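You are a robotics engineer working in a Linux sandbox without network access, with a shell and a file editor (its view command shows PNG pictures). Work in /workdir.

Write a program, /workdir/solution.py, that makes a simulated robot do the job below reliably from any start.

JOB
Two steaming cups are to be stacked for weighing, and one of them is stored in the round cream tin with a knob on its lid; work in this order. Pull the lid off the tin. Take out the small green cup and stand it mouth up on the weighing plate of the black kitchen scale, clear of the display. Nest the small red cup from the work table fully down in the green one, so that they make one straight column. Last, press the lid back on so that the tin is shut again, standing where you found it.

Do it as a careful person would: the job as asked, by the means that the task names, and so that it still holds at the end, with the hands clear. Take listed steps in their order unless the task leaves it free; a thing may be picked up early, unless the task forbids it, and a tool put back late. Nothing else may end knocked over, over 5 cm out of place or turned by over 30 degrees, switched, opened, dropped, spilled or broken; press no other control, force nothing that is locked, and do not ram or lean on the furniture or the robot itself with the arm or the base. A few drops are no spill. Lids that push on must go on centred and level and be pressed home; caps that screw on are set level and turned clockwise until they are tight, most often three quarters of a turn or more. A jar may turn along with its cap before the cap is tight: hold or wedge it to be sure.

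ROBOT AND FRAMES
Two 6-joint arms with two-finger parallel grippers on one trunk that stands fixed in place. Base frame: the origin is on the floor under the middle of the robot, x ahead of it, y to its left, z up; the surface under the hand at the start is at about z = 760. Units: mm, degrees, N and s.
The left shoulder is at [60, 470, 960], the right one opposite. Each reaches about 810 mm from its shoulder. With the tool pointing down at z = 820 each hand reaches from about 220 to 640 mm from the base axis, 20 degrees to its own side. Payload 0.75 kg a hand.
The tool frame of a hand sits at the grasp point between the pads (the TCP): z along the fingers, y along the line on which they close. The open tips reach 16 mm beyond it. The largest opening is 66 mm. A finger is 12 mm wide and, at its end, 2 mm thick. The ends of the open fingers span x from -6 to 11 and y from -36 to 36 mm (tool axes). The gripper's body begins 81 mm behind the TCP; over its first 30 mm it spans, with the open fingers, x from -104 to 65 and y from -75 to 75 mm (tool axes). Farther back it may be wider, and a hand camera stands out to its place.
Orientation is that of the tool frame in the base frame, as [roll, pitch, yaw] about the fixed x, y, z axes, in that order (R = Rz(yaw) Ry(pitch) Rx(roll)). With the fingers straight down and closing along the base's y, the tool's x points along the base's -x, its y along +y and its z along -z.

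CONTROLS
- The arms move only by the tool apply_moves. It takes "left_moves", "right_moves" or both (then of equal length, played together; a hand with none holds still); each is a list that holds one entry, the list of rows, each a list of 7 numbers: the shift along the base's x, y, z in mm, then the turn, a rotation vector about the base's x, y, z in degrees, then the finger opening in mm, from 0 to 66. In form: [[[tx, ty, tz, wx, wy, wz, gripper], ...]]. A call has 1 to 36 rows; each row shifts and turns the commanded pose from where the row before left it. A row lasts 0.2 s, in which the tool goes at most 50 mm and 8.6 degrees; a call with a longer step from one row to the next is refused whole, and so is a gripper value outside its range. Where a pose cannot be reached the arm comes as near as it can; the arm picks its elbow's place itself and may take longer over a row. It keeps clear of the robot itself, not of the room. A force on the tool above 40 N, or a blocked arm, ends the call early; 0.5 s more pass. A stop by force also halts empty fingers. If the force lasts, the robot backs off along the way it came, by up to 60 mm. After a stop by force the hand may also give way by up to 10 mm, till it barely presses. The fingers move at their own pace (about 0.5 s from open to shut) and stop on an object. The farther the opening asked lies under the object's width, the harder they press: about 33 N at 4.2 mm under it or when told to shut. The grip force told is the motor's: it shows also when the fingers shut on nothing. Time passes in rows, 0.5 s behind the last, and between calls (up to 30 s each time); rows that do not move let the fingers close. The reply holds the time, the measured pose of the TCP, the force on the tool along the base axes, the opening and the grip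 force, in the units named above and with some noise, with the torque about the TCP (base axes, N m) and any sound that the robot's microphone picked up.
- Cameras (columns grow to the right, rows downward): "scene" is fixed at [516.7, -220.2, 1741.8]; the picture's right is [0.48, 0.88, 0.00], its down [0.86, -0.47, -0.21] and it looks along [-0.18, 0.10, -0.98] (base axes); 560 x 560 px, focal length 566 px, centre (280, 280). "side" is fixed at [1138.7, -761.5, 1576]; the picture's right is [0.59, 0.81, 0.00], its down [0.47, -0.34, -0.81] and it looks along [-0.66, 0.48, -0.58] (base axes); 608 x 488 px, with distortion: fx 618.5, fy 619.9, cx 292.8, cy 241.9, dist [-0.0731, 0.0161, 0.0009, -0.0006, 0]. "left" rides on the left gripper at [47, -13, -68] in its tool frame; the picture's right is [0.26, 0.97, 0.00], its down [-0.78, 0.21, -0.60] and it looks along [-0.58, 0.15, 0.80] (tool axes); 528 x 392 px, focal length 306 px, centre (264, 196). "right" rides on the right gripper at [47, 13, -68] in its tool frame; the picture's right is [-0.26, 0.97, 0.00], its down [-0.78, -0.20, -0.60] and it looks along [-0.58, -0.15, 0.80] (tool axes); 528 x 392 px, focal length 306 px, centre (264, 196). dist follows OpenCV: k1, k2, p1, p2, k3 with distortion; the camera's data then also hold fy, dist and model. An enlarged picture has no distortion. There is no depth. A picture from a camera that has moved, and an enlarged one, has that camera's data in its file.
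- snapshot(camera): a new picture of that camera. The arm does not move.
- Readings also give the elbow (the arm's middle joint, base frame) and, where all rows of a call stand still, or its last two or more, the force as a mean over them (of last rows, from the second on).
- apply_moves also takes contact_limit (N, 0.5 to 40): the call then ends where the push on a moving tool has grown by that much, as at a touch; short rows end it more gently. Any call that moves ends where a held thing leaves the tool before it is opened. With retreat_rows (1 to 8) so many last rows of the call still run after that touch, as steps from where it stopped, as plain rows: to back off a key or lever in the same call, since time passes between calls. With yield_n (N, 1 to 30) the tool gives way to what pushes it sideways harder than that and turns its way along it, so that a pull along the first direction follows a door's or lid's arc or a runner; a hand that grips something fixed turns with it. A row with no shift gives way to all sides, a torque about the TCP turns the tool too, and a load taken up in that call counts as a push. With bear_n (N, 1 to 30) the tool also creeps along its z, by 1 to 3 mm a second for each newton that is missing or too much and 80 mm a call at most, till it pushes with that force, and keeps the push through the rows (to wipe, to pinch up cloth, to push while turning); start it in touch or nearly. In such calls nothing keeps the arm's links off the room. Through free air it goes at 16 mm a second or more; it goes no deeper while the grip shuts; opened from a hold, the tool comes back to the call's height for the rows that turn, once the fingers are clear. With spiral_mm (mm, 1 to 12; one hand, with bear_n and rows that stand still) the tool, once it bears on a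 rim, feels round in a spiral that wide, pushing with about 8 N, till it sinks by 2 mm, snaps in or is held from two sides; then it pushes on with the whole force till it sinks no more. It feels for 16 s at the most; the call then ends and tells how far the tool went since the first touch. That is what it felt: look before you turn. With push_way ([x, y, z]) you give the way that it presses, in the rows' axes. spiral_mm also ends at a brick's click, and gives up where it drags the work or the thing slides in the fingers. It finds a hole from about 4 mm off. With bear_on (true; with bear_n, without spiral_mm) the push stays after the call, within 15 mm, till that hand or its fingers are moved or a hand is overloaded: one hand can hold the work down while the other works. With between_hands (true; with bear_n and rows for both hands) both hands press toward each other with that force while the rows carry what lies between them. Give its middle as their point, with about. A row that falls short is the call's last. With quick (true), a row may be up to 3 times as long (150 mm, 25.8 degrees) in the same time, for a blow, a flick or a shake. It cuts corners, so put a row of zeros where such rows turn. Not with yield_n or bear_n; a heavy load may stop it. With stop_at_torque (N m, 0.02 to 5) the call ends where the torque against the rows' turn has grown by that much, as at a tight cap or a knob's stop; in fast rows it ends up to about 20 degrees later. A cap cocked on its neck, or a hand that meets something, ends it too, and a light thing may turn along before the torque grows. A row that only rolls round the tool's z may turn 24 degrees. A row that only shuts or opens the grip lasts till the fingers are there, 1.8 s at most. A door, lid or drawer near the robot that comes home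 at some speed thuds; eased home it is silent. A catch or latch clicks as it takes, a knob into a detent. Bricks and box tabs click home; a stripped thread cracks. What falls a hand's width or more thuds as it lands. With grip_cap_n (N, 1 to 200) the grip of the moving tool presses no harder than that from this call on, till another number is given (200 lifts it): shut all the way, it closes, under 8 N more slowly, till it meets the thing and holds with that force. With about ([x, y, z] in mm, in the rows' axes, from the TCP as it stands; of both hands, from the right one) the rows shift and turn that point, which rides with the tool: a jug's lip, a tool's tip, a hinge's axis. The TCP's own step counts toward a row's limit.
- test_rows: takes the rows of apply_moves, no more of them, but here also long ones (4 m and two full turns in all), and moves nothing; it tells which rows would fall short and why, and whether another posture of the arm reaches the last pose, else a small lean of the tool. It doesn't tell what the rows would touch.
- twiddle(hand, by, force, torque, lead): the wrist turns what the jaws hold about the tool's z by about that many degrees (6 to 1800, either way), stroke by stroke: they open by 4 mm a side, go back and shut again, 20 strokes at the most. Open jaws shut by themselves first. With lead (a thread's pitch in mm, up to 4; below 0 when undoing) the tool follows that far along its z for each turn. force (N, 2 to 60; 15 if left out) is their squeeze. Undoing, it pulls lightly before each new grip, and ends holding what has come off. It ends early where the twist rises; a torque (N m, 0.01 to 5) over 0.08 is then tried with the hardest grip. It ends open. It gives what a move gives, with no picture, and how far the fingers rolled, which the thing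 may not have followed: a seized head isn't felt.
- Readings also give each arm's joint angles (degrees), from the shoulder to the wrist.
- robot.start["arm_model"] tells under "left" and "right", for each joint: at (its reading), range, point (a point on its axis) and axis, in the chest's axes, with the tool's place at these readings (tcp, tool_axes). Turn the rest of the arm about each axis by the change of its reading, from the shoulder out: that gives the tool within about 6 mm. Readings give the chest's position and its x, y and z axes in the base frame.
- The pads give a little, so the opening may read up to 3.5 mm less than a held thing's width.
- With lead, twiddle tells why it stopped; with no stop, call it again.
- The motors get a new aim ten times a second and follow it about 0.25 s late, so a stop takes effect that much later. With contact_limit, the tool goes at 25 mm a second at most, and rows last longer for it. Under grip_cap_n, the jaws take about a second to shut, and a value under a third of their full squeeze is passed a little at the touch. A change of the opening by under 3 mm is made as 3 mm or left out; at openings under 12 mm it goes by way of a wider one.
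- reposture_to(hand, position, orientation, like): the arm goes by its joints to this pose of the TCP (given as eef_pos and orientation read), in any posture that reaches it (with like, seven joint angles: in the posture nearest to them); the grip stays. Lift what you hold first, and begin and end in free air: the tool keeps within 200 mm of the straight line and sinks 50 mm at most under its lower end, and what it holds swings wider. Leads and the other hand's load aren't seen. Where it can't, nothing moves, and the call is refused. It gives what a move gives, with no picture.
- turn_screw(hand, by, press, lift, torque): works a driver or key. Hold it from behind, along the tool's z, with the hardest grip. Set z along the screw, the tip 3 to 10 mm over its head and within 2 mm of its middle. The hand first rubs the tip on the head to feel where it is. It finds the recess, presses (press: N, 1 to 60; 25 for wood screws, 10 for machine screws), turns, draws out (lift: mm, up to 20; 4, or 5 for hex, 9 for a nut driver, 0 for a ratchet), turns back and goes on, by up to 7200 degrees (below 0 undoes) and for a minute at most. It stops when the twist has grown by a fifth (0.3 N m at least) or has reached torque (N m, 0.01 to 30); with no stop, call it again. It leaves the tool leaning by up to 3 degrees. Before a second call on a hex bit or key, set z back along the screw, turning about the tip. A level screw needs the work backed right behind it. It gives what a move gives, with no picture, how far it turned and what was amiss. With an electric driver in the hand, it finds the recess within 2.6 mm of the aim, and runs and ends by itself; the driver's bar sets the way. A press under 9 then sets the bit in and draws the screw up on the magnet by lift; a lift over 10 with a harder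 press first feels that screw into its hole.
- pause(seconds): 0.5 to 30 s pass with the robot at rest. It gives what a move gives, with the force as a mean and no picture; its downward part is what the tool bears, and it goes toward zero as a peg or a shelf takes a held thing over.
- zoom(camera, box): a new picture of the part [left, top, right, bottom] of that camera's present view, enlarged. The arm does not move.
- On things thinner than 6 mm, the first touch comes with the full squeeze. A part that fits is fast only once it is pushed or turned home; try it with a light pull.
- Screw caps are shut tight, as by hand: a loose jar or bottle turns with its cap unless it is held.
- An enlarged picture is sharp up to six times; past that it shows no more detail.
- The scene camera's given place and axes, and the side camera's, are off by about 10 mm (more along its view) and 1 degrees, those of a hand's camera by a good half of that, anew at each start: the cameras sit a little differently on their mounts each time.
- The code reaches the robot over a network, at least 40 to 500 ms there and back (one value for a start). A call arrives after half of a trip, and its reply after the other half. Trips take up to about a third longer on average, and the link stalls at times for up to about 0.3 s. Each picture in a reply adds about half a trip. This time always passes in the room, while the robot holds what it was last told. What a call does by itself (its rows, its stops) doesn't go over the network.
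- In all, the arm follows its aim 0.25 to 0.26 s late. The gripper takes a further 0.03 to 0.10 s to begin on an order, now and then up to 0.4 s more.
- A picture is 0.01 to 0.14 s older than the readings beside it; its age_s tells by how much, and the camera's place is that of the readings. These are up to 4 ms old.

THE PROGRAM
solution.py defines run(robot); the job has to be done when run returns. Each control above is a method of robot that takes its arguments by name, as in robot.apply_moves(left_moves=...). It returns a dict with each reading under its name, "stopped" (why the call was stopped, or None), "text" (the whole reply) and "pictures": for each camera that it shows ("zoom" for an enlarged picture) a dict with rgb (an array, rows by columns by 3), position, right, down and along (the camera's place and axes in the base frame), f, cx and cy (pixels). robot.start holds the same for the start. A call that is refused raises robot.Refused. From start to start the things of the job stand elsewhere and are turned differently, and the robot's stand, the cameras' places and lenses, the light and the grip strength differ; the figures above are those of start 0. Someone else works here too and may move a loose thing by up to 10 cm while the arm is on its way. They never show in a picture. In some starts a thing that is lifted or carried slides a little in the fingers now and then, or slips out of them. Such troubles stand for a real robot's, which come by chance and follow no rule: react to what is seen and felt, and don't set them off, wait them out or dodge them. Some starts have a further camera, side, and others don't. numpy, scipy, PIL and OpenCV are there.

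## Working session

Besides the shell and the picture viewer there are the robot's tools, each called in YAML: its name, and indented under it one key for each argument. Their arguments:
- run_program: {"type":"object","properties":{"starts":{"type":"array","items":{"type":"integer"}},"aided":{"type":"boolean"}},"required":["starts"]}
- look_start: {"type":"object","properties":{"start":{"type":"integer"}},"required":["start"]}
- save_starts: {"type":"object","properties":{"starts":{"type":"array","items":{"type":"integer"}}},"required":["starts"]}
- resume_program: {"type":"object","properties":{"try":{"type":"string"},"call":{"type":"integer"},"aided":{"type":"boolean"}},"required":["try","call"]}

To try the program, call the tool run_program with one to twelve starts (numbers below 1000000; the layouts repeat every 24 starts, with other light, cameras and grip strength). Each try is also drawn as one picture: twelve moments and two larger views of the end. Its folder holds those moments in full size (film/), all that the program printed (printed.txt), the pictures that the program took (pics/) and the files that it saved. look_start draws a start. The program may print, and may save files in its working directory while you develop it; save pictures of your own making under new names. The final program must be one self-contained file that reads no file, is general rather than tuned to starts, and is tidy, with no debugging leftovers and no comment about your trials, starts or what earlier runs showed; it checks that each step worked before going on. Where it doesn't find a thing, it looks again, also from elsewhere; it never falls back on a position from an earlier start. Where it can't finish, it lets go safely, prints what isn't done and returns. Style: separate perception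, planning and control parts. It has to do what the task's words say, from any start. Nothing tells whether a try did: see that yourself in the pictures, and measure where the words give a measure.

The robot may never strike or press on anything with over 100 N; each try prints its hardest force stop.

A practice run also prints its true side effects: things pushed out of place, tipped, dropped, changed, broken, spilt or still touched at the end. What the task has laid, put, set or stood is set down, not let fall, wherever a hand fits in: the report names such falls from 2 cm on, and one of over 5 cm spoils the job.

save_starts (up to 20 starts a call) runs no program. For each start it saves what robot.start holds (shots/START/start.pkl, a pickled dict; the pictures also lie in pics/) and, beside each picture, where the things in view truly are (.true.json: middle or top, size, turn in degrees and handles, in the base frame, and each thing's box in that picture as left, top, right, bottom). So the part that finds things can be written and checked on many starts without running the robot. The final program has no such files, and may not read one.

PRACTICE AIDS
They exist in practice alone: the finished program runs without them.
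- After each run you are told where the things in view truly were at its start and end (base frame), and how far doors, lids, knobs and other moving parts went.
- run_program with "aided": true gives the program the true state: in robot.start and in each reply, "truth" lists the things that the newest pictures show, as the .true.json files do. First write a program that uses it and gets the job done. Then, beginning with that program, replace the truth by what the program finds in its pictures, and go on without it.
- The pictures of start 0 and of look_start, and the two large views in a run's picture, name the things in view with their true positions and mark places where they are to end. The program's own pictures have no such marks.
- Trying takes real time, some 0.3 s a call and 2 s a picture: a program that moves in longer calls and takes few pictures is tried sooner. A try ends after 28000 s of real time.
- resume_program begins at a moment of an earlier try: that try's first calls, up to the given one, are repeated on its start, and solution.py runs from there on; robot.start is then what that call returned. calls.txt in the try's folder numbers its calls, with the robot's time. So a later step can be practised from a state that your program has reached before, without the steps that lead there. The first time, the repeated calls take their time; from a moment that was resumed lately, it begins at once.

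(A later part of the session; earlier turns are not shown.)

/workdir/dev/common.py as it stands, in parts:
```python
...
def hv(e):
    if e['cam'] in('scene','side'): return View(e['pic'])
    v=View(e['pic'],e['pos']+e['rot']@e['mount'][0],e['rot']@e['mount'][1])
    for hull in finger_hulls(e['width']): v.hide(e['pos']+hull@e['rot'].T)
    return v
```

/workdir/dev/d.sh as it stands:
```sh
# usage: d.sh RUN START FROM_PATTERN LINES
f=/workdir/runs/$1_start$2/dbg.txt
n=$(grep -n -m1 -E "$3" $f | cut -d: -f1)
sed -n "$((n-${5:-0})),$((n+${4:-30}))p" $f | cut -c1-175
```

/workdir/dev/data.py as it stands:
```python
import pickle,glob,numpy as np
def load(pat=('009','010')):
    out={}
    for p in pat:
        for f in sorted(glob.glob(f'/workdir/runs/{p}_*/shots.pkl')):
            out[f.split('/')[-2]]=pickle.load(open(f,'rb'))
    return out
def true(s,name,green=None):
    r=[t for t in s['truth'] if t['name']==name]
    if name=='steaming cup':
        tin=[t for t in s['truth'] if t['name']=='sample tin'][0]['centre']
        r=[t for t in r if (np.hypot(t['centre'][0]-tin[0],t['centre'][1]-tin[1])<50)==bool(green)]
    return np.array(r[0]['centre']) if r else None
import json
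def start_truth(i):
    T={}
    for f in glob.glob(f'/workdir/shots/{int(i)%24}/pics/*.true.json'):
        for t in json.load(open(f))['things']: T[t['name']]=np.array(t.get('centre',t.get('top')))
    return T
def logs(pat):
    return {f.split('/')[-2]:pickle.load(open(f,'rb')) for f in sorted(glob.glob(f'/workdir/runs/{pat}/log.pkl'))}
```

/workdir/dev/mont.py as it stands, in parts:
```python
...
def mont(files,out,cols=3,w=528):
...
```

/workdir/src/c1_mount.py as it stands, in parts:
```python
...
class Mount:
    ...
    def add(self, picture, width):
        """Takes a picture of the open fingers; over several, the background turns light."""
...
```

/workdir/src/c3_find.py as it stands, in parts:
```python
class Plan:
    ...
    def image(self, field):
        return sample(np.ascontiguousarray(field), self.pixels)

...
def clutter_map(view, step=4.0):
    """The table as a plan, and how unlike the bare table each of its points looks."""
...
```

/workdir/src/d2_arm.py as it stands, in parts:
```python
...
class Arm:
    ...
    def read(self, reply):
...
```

run_program:
  starts: [5,8,13,16,20,22]
  aided: true

```text
start 5: the program ran to its end; ended at 241 s after 174 calls; force stops 0; side effects: none; picture: runs/022_start5/film.png
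truly, at the start (base frame, mm): sample tin middle [450.0, -126.0, 800.0], turned -90.0 degrees; kitchen scale pan top [468.0, 74.0, 778.0], turned -90.0 degrees; steaming cup middle [432.0, 214.0, 775.0], turned 150.0 degrees; lid middle [450.0, -126.0, 848.0], turned -90.0 degrees; kitchen scale tare button middle [364.0, 19.0, 779.0], slid to -0.0 (shut 0.0, open 2.0); kitchen scale middle [450.0, 74.0, 769.0], turned -90.0 degrees
truly, at the end (base frame, mm): sample tin middle [452.0, -123.0, 800.0], turned -91.0 degrees; steaming cup middle [469.0, 67.0, 793.0], turned -34.0 degrees; kitchen scale pan top [468.0, 74.0, 778.0], turned -90.0 degrees; steaming cup middle [469.0, 66.0, 805.0], turned -150.0 degrees; cup top [469.0, 67.0, 782.0], turned -34.0 degrees; die cap middle [370.0, 582.0, 797.0], turned -127.0 degrees; noodle press barrel middle [405.0, 555.0, 799.0], turned -127.0 degrees; raw noodle nest middle [317.0, 455.0, 769.0]; raw noodle nest middle [257.0, 513.0, 769.0]; noodle press plunger middle [440.0, 528.0, 800.0], turned -127.0 degrees; raw noodle nest middle [351.0, 577.0, 768.0]; mesh steaming mat middle [355.0, 556.0, 767.0], its own corners [[271.0, 707.0, 774.0], [219.0, 444.0, 774.0], [490.0, 462.0, 765.0], [494.0, 694.0, 773.0]], 100% lying open; bamboo tray middle [376.0, 549.0, 765.0], turned -57.0 degrees; raw noodle nest middle [273.0, 614.0, 769.0]
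truly, parts that move: kitchen scale tare button slides from 0 (shut) to 2 (open) mm: -0 at the start, -0 to -0 on the way, -0 at the end; dial turns from 0 (shut) to 355 (open) degrees: 0 at the start, 0 to 0 on the way, 0 at the end
The job is done.

start 8: the program ran to its end; ended at 226 s after 165 calls; force stops 0; side effects: none; picture: runs/022_start8/film.png
truly, at the start (base frame, mm): sample tin middle [450.0, -277.0, 800.0], turned -90.0 degrees; kitchen scale pan top [468.0, -77.0, 778.0], turned -90.0 degrees; steaming cup middle [502.0, 91.0, 775.0], turned 150.0 degrees; lid middle [450.0, -277.0, 848.0], turned -90.0 degrees; kitchen scale tare button middle [364.0, -132.0, 779.0], slid to -0.0 (shut 0.0, open 2.0); kitchen scale middle [450.0, -77.0, 769.0], turned -90.0 degrees
truly, at the end (base frame, mm): sample tin middle [453.0, -275.0, 800.0], turned -89.0 degrees; steaming cup middle [463.0, -71.0, 793.0], turned -150.0 degrees; kitchen scale pan top [468.0, -77.0, 778.0], turned -90.0 degrees; steaming cup middle [463.0, -71.0, 805.0], turned -175.0 degrees; cup top [463.0, -71.0, 782.0], turned -150.0 degrees; die cap middle [370.0, 582.0, 797.0], turned -127.0 degrees; noodle press barrel middle [405.0, 555.0, 799.0], turned -127.0 degrees; raw noodle nest middle [317.0, 455.0, 769.0]; raw noodle nest middle [257.0, 513.0, 769.0]; noodle press plunger middle [439.0, 528.0, 800.0], turned -127.0 degrees; raw noodle nest middle [351.0, 577.0, 768.0]; mesh steaming mat middle [355.0, 556.0, 767.0], its own corners [[271.0, 707.0, 774.0], [219.0, 444.0, 774.0], [489.0, 462.0, 765.0], [493.0, 694.0, 773.0]], 100% lying open; bamboo tray middle [376.0, 549.0, 765.0], turned -57.0 degrees; lid middle [453.0, -275.0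, 848.0], turned -90.0 degrees; raw noodle nest middle [273.0, 614.0, 769.0]; raw noodle nest middle [340.0, 672.0, 770.0]
truly, parts that move: kitchen scale tare button slides from 0 (shut) to 2 (open) mm: -0 at the start, -0 to -0 on the way, -0 at the end
The job is done.

start 13: the program ran to its end; ended at 229 s after 167 calls; force stops 0; side effects: none; picture: runs/022_start13/film.png
truly, at the start (base frame, mm): sample tin middle [440.0, -210.0, 800.0], turned -90.0 degrees; kitchen scale pan top [458.0, -10.0, 778.0], turned -90.0 degrees; steaming cup middle [437.0, 188.0, 775.0], turned 40.0 degrees; lid middle [440.0, -210.0, 848.0], turned -90.0 degrees; kitchen scale tare button middle [354.0, -65.0, 779.0], slid to -0.0 (shut 0.0, open 2.0); kitchen scale middle [440.0, -10.0, 769.0], turned -90.0 degrees; dial middle [830.0, -320.0, 808.0], turned to 0.0 degrees (shut 0.0, open 355.0); raw noodle nest middle [467.0, 405.0, 769.0]
truly, at the end (base frame, mm): sample tin middle [443.0, -209.0, 800.0], turned -90.0 degrees; steaming cup middle [458.0, -11.0, 793.0], turned -151.0 degrees; kitchen scale pan top [458.0, -10.0, 778.0], turned -90.0 degrees; steaming cup middle [458.0, -11.0, 805.0], turned 103.0 degrees; cup top [458.0, -11.0, 782.0], turned -151.0 degrees; raw noodle nest middle [407.0, 463.0, 769.0]; raw noodle nest middle [423.0, 564.0, 769.0]; die cap middle [520.0, 532.0, 797.0], turned -127.0 degrees; raw noodle nest middle [467.0, 405.0, 769.0]; raw noodle nest middle [501.0, 527.0, 768.0]; lid middle [443.0, -209.0, 848.0], turned -91.0 degrees; mesh steaming mat middle [505.0, 506.0, 767.0], its own corners [[421.0, 657.0, 774.0], [369.0, 394.0, 774.0], [640.0, 412.0, 765.0], [644.0, 644.0, 773.0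]], 100% lying open; bamboo tray middle [526.0, 499.0, 765.0], turned -57.0 degrees; raw noodle nest middle [490.0, 622.0, 770.0]; noodle press barrel middle [555.0, 505.0, 799.0], turned -127.0 degrees; noodle press plunger middle [590.0, 478.0, 800.0], turned -127.0 degrees
truly, parts that move: kitchen scale tare button slides from 0 (shut) to 2 (open) mm: -0 at the start, -0 to -0 on the way, -0 at the end; dial turns from 0 (shut) to 355 (open) degrees: 0 at the start, 0 to 0 on the way, 0 at the end
The job is done.

start 16: the program ran to its end; ended at 492 s after 380 calls; force stops 0; side effects: none; picture: runs/022_start16/film.png
truly, at the start (base frame, mm): sample tin middle [450.0, -72.0, 800.0], turned -90.0 degrees; kitchen scale pan top [468.0, 128.0, 778.0], turned -90.0 degrees; steaming cup middle [472.0, 273.0, 775.0], turned 161.0 degrees; lid middle [450.0, -72.0, 848.0], turned -90.0 degrees; kitchen scale tare button middle [364.0, 73.0, 779.0], slid to -0.0 (shut 0.0, open 2.0); kitchen scale middle [450.0, 128.0, 769.0], turned -90.0 degrees; raw noodle nest middle [317.0, 505.0, 769.0]
truly, at the end (base frame, mm): sample tin middle [450.0, -72.0, 800.0], turned -90.0 degrees; steaming cup middle [450.0, -72.0, 779.0], turned -90.0 degrees; kitchen scale pan top [468.0, 128.0, 778.0], turned -90.0 degrees; steaming cup middle [472.0, 273.0, 775.0], turned 161.0 degrees; cup top [450.0, -72.0, 768.0], turned -90.0 degrees; raw noodle nest middle [317.0, 505.0, 769.0]; raw noodle nest middle [257.0, 563.0, 769.0]; noodle press barrel middle [405.0, 605.0, 799.0], turned -127.0 degrees; die cap middle [370.0, 632.0, 797.0], turned -127.0 degrees; noodle press plunger middle [440.0, 578.0, 800.0], turned -127.0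 degrees; mesh steaming mat middle [355.0, 606.0, 767.0], its own corners [[271.0, 757.0, 774.0], [219.0, 494.0, 774.0], [490.0, 512.0, 765.0], [494.0, 744.0, 773.0]], 100% lying open; bamboo tray middle [376.0, 599.0, 765.0], turned -57.0 degrees; raw noodle nest middle [351.0, 627.0, 768.0]; raw noodle nest middle [273.0, 664.0, 769.0]; raw noodle nest middle [340.0, 722.0, 770.0]; lid middle [477.0, -294.0, 782.0], turned -111.0 degrees
truly, parts that move: kitchen scale tare button slides from 0 (shut) to 2 (open) mm: -0 at the start, -0 to -0 on the way, -0 at the end
Trying again: there is no free place on the table | Trying again: there is no free place on the table | Trying again: there is no free place on the table | Trying again: there is no free place on the table | Trying again: there is no free place on the table | Trying again: there is no free place on

start 20: the program ran to its end; ended at 425 s after 347 calls; force stops 0; side effects: none; picture: runs/022_start20/film.png
truly, at the start (base frame, mm): sample tin middle [450.0, -282.0, 800.0], turned -90.0 degrees; kitchen scale pan top [468.0, -82.0, 778.0], turned -90.0 degrees; steaming cup middle [527.0, 79.0, 775.0], turned 35.0 degrees; kitchen scale tare button middle [364.0, -137.0, 779.0], slid to -0.0 (shut 0.0, open 2.0); lid middle [450.0, -282.0, 848.0], turned -90.0 degrees; kitchen scale middle [450.0, -82.0, 769.0], turned -90.0 degrees
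truly, at the end (base frame, mm): sample tin middle [449.0, -282.0, 800.0], turned -90.0 degrees; steaming cup middle [470.0, -85.0, 793.0], turned -122.0 degrees; kitchen scale pan top [468.0, -82.0, 778.0], turned -90.0 degrees; steaming cup middle [527.0, 79.0, 775.0], turned 35.0 degrees; cup top [470.0, -85.0, 782.0], turned -122.0 degrees; noodle press barrel middle [405.0, 505.0, 799.0], turned -127.0 degrees; raw noodle nest middle [257.0, 463.0, 769.0]; raw noodle nest middle [317.0, 405.0, 769.0]; mesh steaming mat middle [355.0, 506.0, 767.0], its own corners [[271.0, 657.0, 774.0], [219.0, 394.0, 774.0], [490.0, 412.0, 765.0], [494.0, 644.0, 773.0]], 100% lying open; raw noodle nest middle [273.0, 564.0, 769.0]; bamboo tray middle [376.0, 499.0, 765.0], turned -57.0 degrees; noodle press plunger middle [440.0, 478.0, 800.0], turned -127.0 degrees; lid middle [440.0, -500.0, 782.0], turned -121.0 degrees
truly, parts that move: kitchen scale tare button slides from 0 (shut) to 2 (open) mm: -0 at the start, -0 to -0 on the way, -0 at the end; dial turns from 0 (shut) to 355 (open) degrees: 0 at the start, 0 to 0 on the way, 0 at the end
Trying again: there is no free place on the table | Trying again: there is no free place on the table | Trying again: there is no free place on the table | Trying again: there is no free place on the table | Trying again: there is no free place on the table | Trying again: there is no free place on

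start 22: the program ran to its end; ended at 193 s after 152 calls; force stops 1, the hardest at 43 N; side effects: none; picture: runs/022_start22/film.png
truly, at the start (base frame, mm): sample tin middle [331.0, -360.0, 800.0], turned -90.0 degrees; kitchen scale pan top [349.0, -160.0, 778.0], turned -90.0 degrees; steaming cup middle [284.0, -23.0, 775.0], turned -89.0 degrees; die cap middle [370.0, 382.0, 797.0], turned -127.0 degrees; raw noodle nest middle [432.0, 471.0, 770.0]; raw noodle nest middle [340.0, 472.0, 770.0]; noodle press barrel middle [405.0, 355.0, 799.0], turned -127.0 degrees; lid middle [331.0, -360.0, 848.0], turned -90.0 degrees; raw noodle nest middle [351.0, 377.0, 768.0]; mesh steaming mat middle [355.0, 356.0, 767.0], its own corners [[271.0, 507.0, 774.0], [219.0, 244.0, 774.0], [489.0, 262.0, 765.0], [493.0, 494.0, 773.0]], 100% lying open; noodle press plunger middle [439.0, 328.0, 800.0], turned -127.0 degrees; bamboo tray middle [376.0, 349.0, 765.0], turned -57.0 degrees; raw noodle nest middle [273.0, 414.0, 769.0]; raw noodle nest middle [257.0, 313.0, 769.0]; raw noodle nest middle [317.0, 255.0, 769.0]; kitchen scale tare button middle [245.0, -215.0, 779.0], slid to -0.0 (shut 0.0, open 2.0)
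truly, at the end (base frame, mm): sample tin middle [334.0, -359.0, 800.0], turned -91.0 degrees; steaming cup middle [357.0, -152.0, 793.0], turned -43.0 degrees; kitchen scale pan top [349.0, -160.0, 778.0], turned -90.0 degrees; steaming cup middle [357.0, -152.0, 805.0], turned -111.0 degrees; cup top [357.0, -152.0, 782.0], turned -43.0 degrees; lid middle [334.0, -359.0, 848.0], turned -94.0 degrees; die cap middle [370.0, 382.0, 797.0], turned -127.0 degrees; raw noodle nest middle [340.0, 472.0, 770.0]; raw noodle nest middle [273.0, 414.0, 769.0]; raw noodle nest middle [351.0, 377.0, 768.0]; raw noodle nest middle [432.0, 471.0, 770.0]; mesh steaming mat middle [355.0, 356.0, 767.0], its own corners [[271.0, 507.0, 774.0], [219.0, 244.0, 774.0], [489.0, 262.0, 765.0], [493.0, 494.0, 773.0]], 100% lying open; noodle press barrel middle [405.0, 355.0, 799.0], turned -127.0 degrees; bamboo tray middle [376.0, 349.0, 765.0], turned -57.0 degrees; raw noodle nest middle [257.0, 313.0, 769.0]; noodle press plunger middle [439.0, 328.0, 800.0], turned -127.0 degrees
truly, parts that move: kitchen scale tare button slides from 0 (shut) to 2 (open) mm: -0 at the start, -0 to -0 on the way, -0 at the end; dial turns from 0 (shut) to 355 (open) degrees: 0 at the start, 0 to 0 on the way, 0 at the end
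The job is done.
```

```bash
cd /workdir/dev; cat > sumr.py <<'E'
import sys,re,pickle,glob,numpy as np
for d in sorted(glob.glob(f'/workdir/runs/{sys.argv[1]}_start*'),key=lambda d:int(d.split('start')[-1])):
    try: t=open(d+'/dbg.txt').read(); L=pickle.load(open(d+'/log.pkl','rb'))
    except Exception: continue
    cups=[[x for x in e['truth'] if x['name']=='steaming cup'] for e in L if e['truth']]
    cups=[c for c in cups if len(c)==2 and abs(c[0]['centre'][0]-c[1]['centre'][0])<20 and abs(c[0]['centre'][1]-c[1]['centre'][1])<20]
    c=cups[-1] if cups else []
    print(d.split('/')[-1],[(x['centre'],x['tilt']) for x in c],[l for l in t.split('\n') if l.startswith('NEST')][-1:],[l for l in t.split('\n') if l.startswith('SHUT')][-1:],re.findall(r'gap (\S+)',t),re.findall(r'pressed \[.*?(\S+)\]',t))
E
python3 sumr.py 022; python3 sumr.py 021; cat > v5.py <<'E'
from common import *
ims=[]
for k in ('16','20'):
    L=pickle.load(open(f'/workdir/runs/022_start{k}/log.pkl','rb'))
    es=[x for x in L if x['tag']=='find_spot']
    e=es[1]; v=hv(e); p,c=clutter_map(v)
    im=p.image(v.rgb)[:,:,::-1].copy(); im[~p.shown]=0
    m=im.copy(); m[(c>=1)&p.shown]=(0,0,255)
    ims+=[im[:,110:330],m[:,110:330]]
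mont(ims,'/workdir/view/m.png',2,600)
E
python3 v5.py
```

```text
022_start5 [([469.0, 67.0, 793.0], 0), ([469.0, 66.0, 805.0], 1)] ['NEST [-4.3  1.4 14.7] 0.8'] ['SHUT [ 4.9  0.3 -0.9] 0.0'] ['-1.6', '0.0', '-2.5', '2.2'] ['32.1']
022_start8 [([463.0, -71.0, 793.0], 0), ([463.0, -71.0, 805.0], 0)] ['NEST [-4.   5.2 13.8] 0.2'] ['SHUT [2.7 4.4 0.9] 0.0'] ['-0.9', '-0.4', '4.5', '0.0'] ['31.6']
022_start13 [([458.0, -11.0, 793.0], 0), ([458.0, -11.0, 805.0], 1)] ['NEST [-0.5 -9.5 13.6] 1.3'] ['SHUT [3.8 0.4 0.3] 0.0'] ['-0.7', '-2.7', '-0.1', '0.3'] ['30.3']
022_start16 [] [] [] ['-0.2'] []
022_start20 [] ['NEST [ 55.4 166.6 -18.4] 0.0'] [] ['-1.0', '-0.8'] []
022_start22 [([357.0, -152.0, 793.0], 0), ([357.0, -152.0, 805.0], 1)] ['NEST [-2.8  5.5 12.6] 0.5'] ['SHUT [ 3.   2.5 -0.7] 0.0'] ['-0.1', '-0.7', '-0.8', '-1.6'] ['38.5']
021_start0 [([549.0, -164.0, 793.0], 0), ([549.0, -164.0, 804.0], 0)] ['NEST gap -0.3 [ 1.8  1.1 11.7] 0.9'] ['SHUT [ 2.6  0.5 -0.9] 0.3'] ['-0.0', '-0.6', '-0.3', '-0.3', '0.6'] []
021_start1 [([565.0, -169.0, 793.0], 0), ([565.0, -169.0, 804.0], 1)] ['NEST gap -0.4 [-0.   1.7 11.1] 0.5'] ['SHUT [3.3 0.4 0.8] 0.4'] ['0.0', '-4.1', '-0.4', '-0.4', '-0.2'] []
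021_start2 [([476.0, -59.0, 793.0], 0), ([477.0, -59.0, 805.0], 1)] ['NEST gap -0.7 [ 2.5 -0.1 12.6] 2.2'] ['SHUT [2.8 2.  0. ] 0.3'] ['0.1', '1.5', '-0.7', '-0.7', '-0.1'] []
021_start5 [] [] [] ['-0.9'] []
021_start8 [([411.0, -48.0, 793.0], 0), ([411.0, -48.0, 804.0], 1)] ['NEST gap -0.3 [4.4 2.8 8.8] 0.8'] ['SHUT [ 1.   4.4 -0.4] 0.8'] ['-1.1', '1.6', '-0.3', '-0.3', '0.2', '-0.3', '0.1', '-0.4', '-0.8'] []
021_start13 [] [] [] ['-1.0'] []
021_start16 [([466.0, 123.0, 793.0], 0), ([466.0, 123.0, 804.0], 1)] ['NEST gap -1.3 [-1.9  0.5 11.2] 0.2'] ['SHUT [ 2.9  4.2 -0.2] 0.4'] ['0.5', '3.2', '0.9', '-1.3', '-1.3', '1.5'] []
021_start22 [([352.0, -158.0, 793.0], 0), ([352.0, -158.0, 804.0], 0)] ['NEST gap -1.7 [-0.2  1.4 10.4] 0.4'] [] ['-0.1', '1.1', '-1.7', '-1.7', '-0.7', '0.1', '-0.6'] []
```

View /workdir/view/m.png

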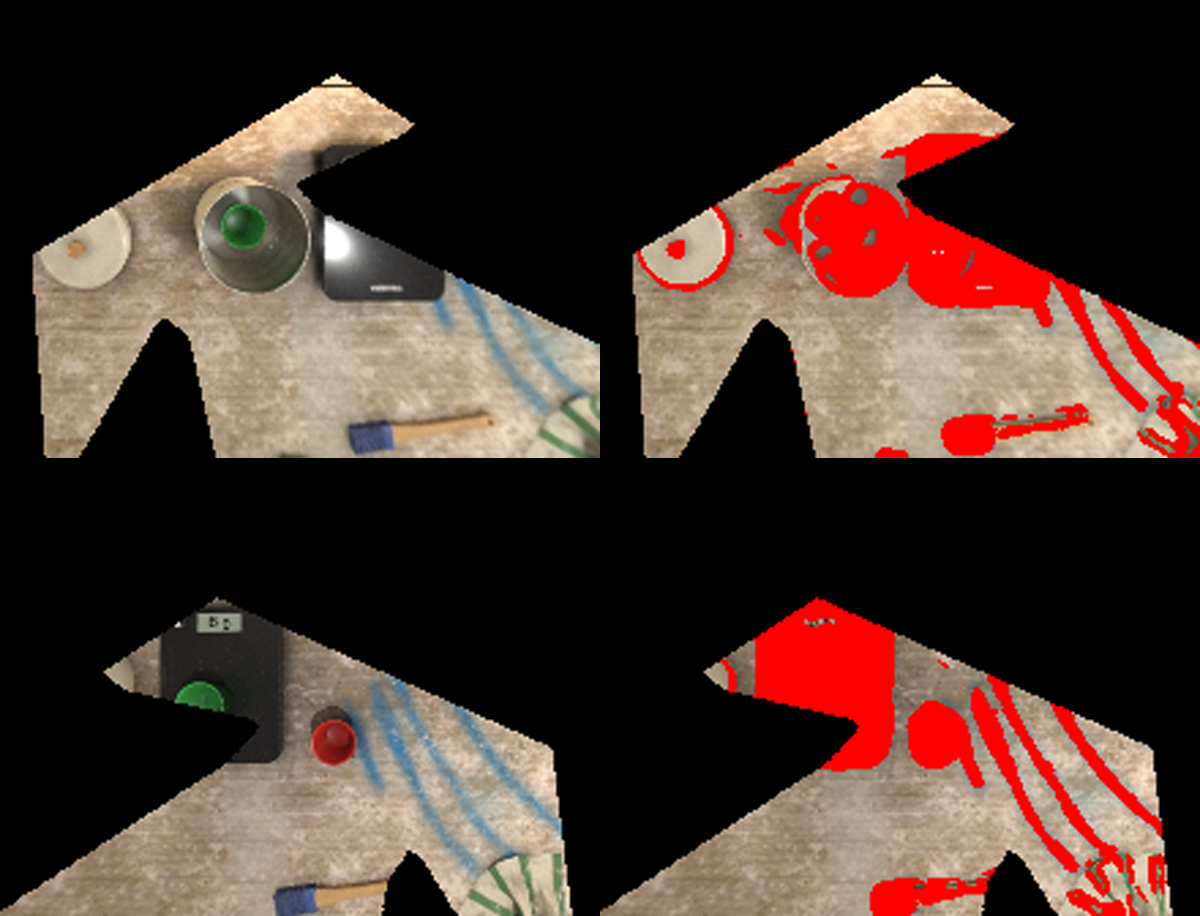

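```bash
cd /workdir; for k in 5 8 13 22; do sh dev/d.sh 022 $k "take_cup red" 40 | grep -E "load|gap|green" | cut -c1-100 | head -7; echo; done; grep -h -B3 -A2 '!!' runs/022_start22/dbg.txt | cut -c1-150; python3 - <<'E'
import pickle,glob,numpy as np
from scipy.spatial.transform import Rotation as R
rows=[];txt=set()
for f in glob.glob('/workdir/runs/022_*/mv.pkl'):
    for n,tag,sd,p,o,F,w,st,t in pickle.load(open(f,'rb')):
        z=R.from_euler('xyz',o,degrees=True).as_matrix()[:,2]
        rows.append((np.linalg.norm(np.array(p)-200*z-[60,470 if sd=='left' else -470,960]),np.linalg.norm(F)))
        if t: txt.add((f[18:26],tag,t[-120:]))
r=np.array(rows)
for a in range(400,600,20):
    m=(r[:,0]>=a)&(r[:,0]<a+20)
    if m.any(): print(a,m.sum(),np.percentile(r[m,1],[50,90,100]).round(0))
print(list(txt)[:6])
E
```

```text
   load [  1.4 -25.6  16.9] [ -0.5 -23.2] w 4.3 tin[450,-126,800] cup[470,68,793] cup[434,215,801]/2
 #110 t=155 lower_into_green left
   load [ -0.4 -25.8  19.8] [ -2.4 -22.2] w 3.5 tin[450,-126,800] cup[470,68,793] cup[479,43,844]/3 
     fit #114 green [473.8  74.3 808.4] d [ 4.4 -1.  -2.9] ax [-0.2 -1.1] 0.57 0.94 
     fit #114 green [473.8  74.3 808.4] d [ 1.3 -3.2  8.4] ax [-0.2 -1. ] 0.57 0.94 
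     fit #116 green [473.5  74.1 808.7] d [-0.2  0.2 -0.8] ax [-0.4  0.3] 0.46 0.93 
   load [ -0.2 -25.9  19.9] [ -2.2 -22.5] w 3.5 tin[450,-126,800] cup[470,68,793] cup[469,71,835]/1 

   load [ -1.1 -25.5  16.8] [  0.2 -22.6] w 2.2 tin[450,-277,800] cup[463,-71,793] cup[503,93,804]/1
 #101 t=139 lower_into_green left
   load [ -1.1 -25.3  16.7] [ -0.9 -22.9] w 2.2 tin[450,-277,800] cup[463,-71,793] cup[472,-62,843]/
     fit #105 green [463.3 -71.  810.8] d [ 3.8 -6.7 -1.2] ax [0.5 0.8] 0.53 0.94 
     fit #105 green [463.3 -71.  810.7] d [ 0.8  1.5 10.7] ax [0.5 0.9] 0.53 0.98 
     fit #107 green [463.1 -70.4 809.7] d [-0.5  0.2 -0.2] ax [-0.  0.] 0.43 0.85 
     fit #109 green [463.  -70.1 809.8] d [-0.   0.3  0.2] ax [-0.   0.2] 0.48 0.88 

   load [  4.4 -24.9  13.7] [  1.9 -21.7] w 1.9 tin[440,-210,800] cup[457,-9,793] cup[434,192,801]/1
 #105 t=142 lower_into_green left
   load [  4.2 -24.8  14. ] [  1.1 -21. ] w 1.9 tin[440,-210,800] cup[457,-9,793] cup[480,-34,844]/2
     fit #109 green [460.4  -2.1 807.5] d [ 0.6  8.1 -3.6] ax [-0.4  0.1] 0.59 0.89 
     fit #109 green [460.4  -2.1 807.4] d [-12.1  -7.1   7.4] ax [-0.4 -0.1] 0.59 0.85 
     fit #111 green [459.2  -2.1 806.9] d [-1.  -0.  -0.4] ax [-0.1 -0.6] 0.42 0.92 
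   load [  4.5 -24.7  16.3] [ -0.2 -21.3] w 1.9 tin[440,-210,800] cup[457,-9,793] cup[459,-9,829] al

   load [  5.4 -26.   16.1] [  1.3 -22.9] w 1.8 tin[331,-361,800] cup[356,-154,793] cup[282,-23,806]
 #94 t=120 lower_into_green right
   load [  5.4 -25.7  16.1] [  1.4 -22.6] w 1.8 tin[331,-361,800] cup[356,-154,793] cup[365,-159,848
     fit #98 green [ 359.8 -157.9  806.4] d [ 2.4 -1.7 -2.8] ax [ 1.5 -0.8] 0.61 0.87 
     fit #98 green [ 359.9 -157.9  806.4] d [-0.1 -0.4  6.4] ax [ 1.5 -0.9] 0.61 0.85 
     fit #100 green [ 360.5 -158.   809.1] d [-0.1  0.4  0.7] ax [-0.3 -0.6] 0.52 0.72 
   load [  5.5 -25.8  16. ] [  1.5 -23. ] w 1.8 tin[331,-361,800] cup[356,-154,793] cup[355,-155,831

     fit #134 lid [ 316.9 -368.   905.2] d [0.1 0.1 0.1] ax [-0.1 -0. ] 0.34 0.83 
   load [1.7 0.1 6.5] [-0.2 -0.1] w 20.2 tin[331,-361,800] cup[357,-152,793] cup[357,-152,805]/1 lid[316,-365,888] ale[331,-160,769]
   gap -1.6 F [ 1.9 -1.3 21.3]
  !! 145 stopped in row 3 (right hand): the force on the tool passed its limit at 43 N (the reading
   pressed [-2.5 -3.1 38.5] [ 336.7 -360.6  867.8]
#149 t=190 shut_tin
400 62 [10. 14. 18.]
420 42 [ 9. 15. 20.]
440 86 [10. 17. 32.]
460 76 [ 9. 18. 20.]
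480 97 [15. 19. 30.]
500 23 [ 8. 21. 23.]
520 206 [21. 25. 32.]
540 133 [25. 27. 28.]
560 36 [17. 30. 32.]
580 3 [ 8. 25. 29.]
[('start5/m', 'seat_lid', ', -170.0]\nchest position: [-0.0, 0.0, 960.0]\nchest axes: [[1.0, 0.0, 0.0], [0.0, 1.0, 0.0], [0.0, 0.0, 1.0]]\nheard: snap'), ('start5/m', 'seat_lid', ']\nchest position: [-0.2, -0.0, 959.9]\nchest axes: [[1.0, 0.0, 0.0002], [0.0, 1.0, 0.0], [-0.0002, 0.0, 1.0]]\nheard: snap'), ('start5/m', 'take_lid', ', -170.0]\nchest position: [-0.0, -0.0, 959.9]\nchest axes: [[1.0, 0.0, 0.0], [0.0, 1.0, 0.0], [0.0, 0.0, 1.0]]\nheard: pop'), ('start20/', 'take_lid', '.0, -170.0]\nchest position: [0.1, 0.1, 960.0]\nchest axes: [[1.0, 0.0, 0.0], [0.0, 1.0, 0.0], [0.0, 0.0, 1.0]]\nheard: pop'), ('start22/', 'take_lid', '0, -170.0]\nchest position: [0.1, -0.0, 959.9]\nchest axes: [[1.0, 0.0, 0.0], [0.0, 1.0, 0.0], [0.0, 0.0, 1.0]]\nheard: pop'), ('start8/m', 'seat_lid', 't position: [-0.3, 0.1, 960.1]\nchest axes: [[1.0, 0.0, 0.0005], [0.0, 1.0, -0.0001], [-0.0005, 0.0001, 1.0]]\nheard: snap')]
```

```bash
cd /workdir; python3 - <<'E'
import pickle,glob,numpy as np
for f in sorted(glob.glob('/workdir/runs/022_*/mv.pkl')):
    M=pickle.load(open(f,'rb')); print(f)
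    for i,(n,tag,sd,p,o,F,w,st,t) in enumerate(M):
        if (t and 'heard' in t) : print('  ',n,tag,p,F,t.split('\n')[-1])
M=pickle.load(open('/workdir/runs/022_start5/mv.pkl','rb'))
for n,tag,sd,p,o,F,w,st,t in M:
    if tag=='seat_lid': print(n,p,F,w,t and t.split('\n')[-1])
E
grep -n "heard" -r start0/ 2>/dev/null | head -3
```

```text
/workdir/runs/022_start13/mv.pkl
   26 take_lid [444.4, -211.2, 899.1] [-0.7, -0.6, -9.5] heard: pop
   155 seat_lid [446.7, -211.3, 869.0] [7.4, 4.5, 13.3] heard: snap
/workdir/runs/022_start16/mv.pkl
   25 take_lid [452.7, -73.9, 872.1] [-5.3, -5.1, 0.2] heard: pop
/workdir/runs/022_start20/mv.pkl
   23 take_lid [453.3, -282.5, 871.4] [2.4, 1.4, 0.7] heard: pop
/workdir/runs/022_start22/mv.pkl
   21 take_lid [335.3, -361.6, 871.1] [-0.5, 0.7, 1.2] heard: pop
   142 seat_lid [336.1, -361.0, 870.6] [1.5, -1.8, 21.3] heard: snap
/workdir/runs/022_start5/mv.pkl
   27 take_lid [455.1, -128.5, 868.9] [9.7, 8.5, 1.0] heard: pop
   161 seat_lid [457.3, -127.2, 872.1] [-4.4, -1.4, 13.3] heard: snap
   168 seat_lid [456.8, -126.0, 870.4] [-0.7, -1.0, -0.9] heard: pop
   169 seat_lid [457.2, -126.5, 870.3] [1.5, 0.4, 0.3] heard: snap
/workdir/runs/022_start8/mv.pkl
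   23 take_lid [452.4, -272.0, 872.9] [-1.0, 0.5, 0.4] heard: pop
   152 seat_lid [452.9, -272.0, 872.3] [1.3, 0.6, 10.1] heard: snap
   155 seat_lid [454.4, -271.6, 868.5] [0.1, -0.3, 19.0] heard: pop
   156 seat_lid [454.8, -271.6, 868.4] [2.1, 1.0, 25.0] heard: snap
151 [465.8, -366.8, 903.8] [1.3, 0.7, -9.8] 19.9 None
152 [443.6, -139.2, 905.3] [-15.0, -14.9, -2.5] 19.9 None
154 [437.2, -141.3, 902.5] [15.3, 13.4, -1.8] 19.9 None
155 [439.9, -142.3, 902.5] [-11.5, -10.1, -0.2] 19.9 None
156 [441.6, -143.0, 889.5] [1.7, 1.8, 4.8] 19.9 None
157 [450.1, -136.4, 886.9] [-13.5, -13.1, -1.5] 19.9 None
158 [459.2, -130.0, 879.4] [-16.7, -13.4, 0.5] 19.9 None
159 [458.3, -129.0, 875.9] [3.8, 4.6, 12.6] 19.9 None
160 [457.2, -128.0, 873.2] [-6.8, -5.0, 8.0] 19.5 None
161 [457.3, -127.2, 872.1] [-4.4, -1.4, 13.3] 19.5 heard: snap
162 [455.9, -126.8, 870.6] [1.6, 4.3, 17.8] 19.5 None
163 [455.9, -126.7, 870.5] [3.1, 3.8, 21.7] 19.5 None
164 [456.1, -126.5, 870.5] [0.7, 3.2, 23.4] 19.5 None
165 [456.3, -126.4, 870.5] [1.1, 3.6, 25.8] 19.5 None
166 [456.7, -126.1, 870.5] [-0.1, 2.2, 29.3] 19.5 None
167 [457.1, -125.8, 870.4] [-1.3, 0.0, 32.4] 19.5 None
168 [456.8, -126.0, 870.4] [-0.7, -1.0, -0.9] 19.5 heard: pop
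169 [457.2, -126.5, 870.3] [1.5, 0.4, 0.3] 31.6 heard: snap
170 [457.0, -127.3, 899.7] [-0.4, 1.9, -7.8] 31.6 None
171 [457.9, -127.0, 902.3] [15.8, 14.5, -1.9] 65.5 None
```

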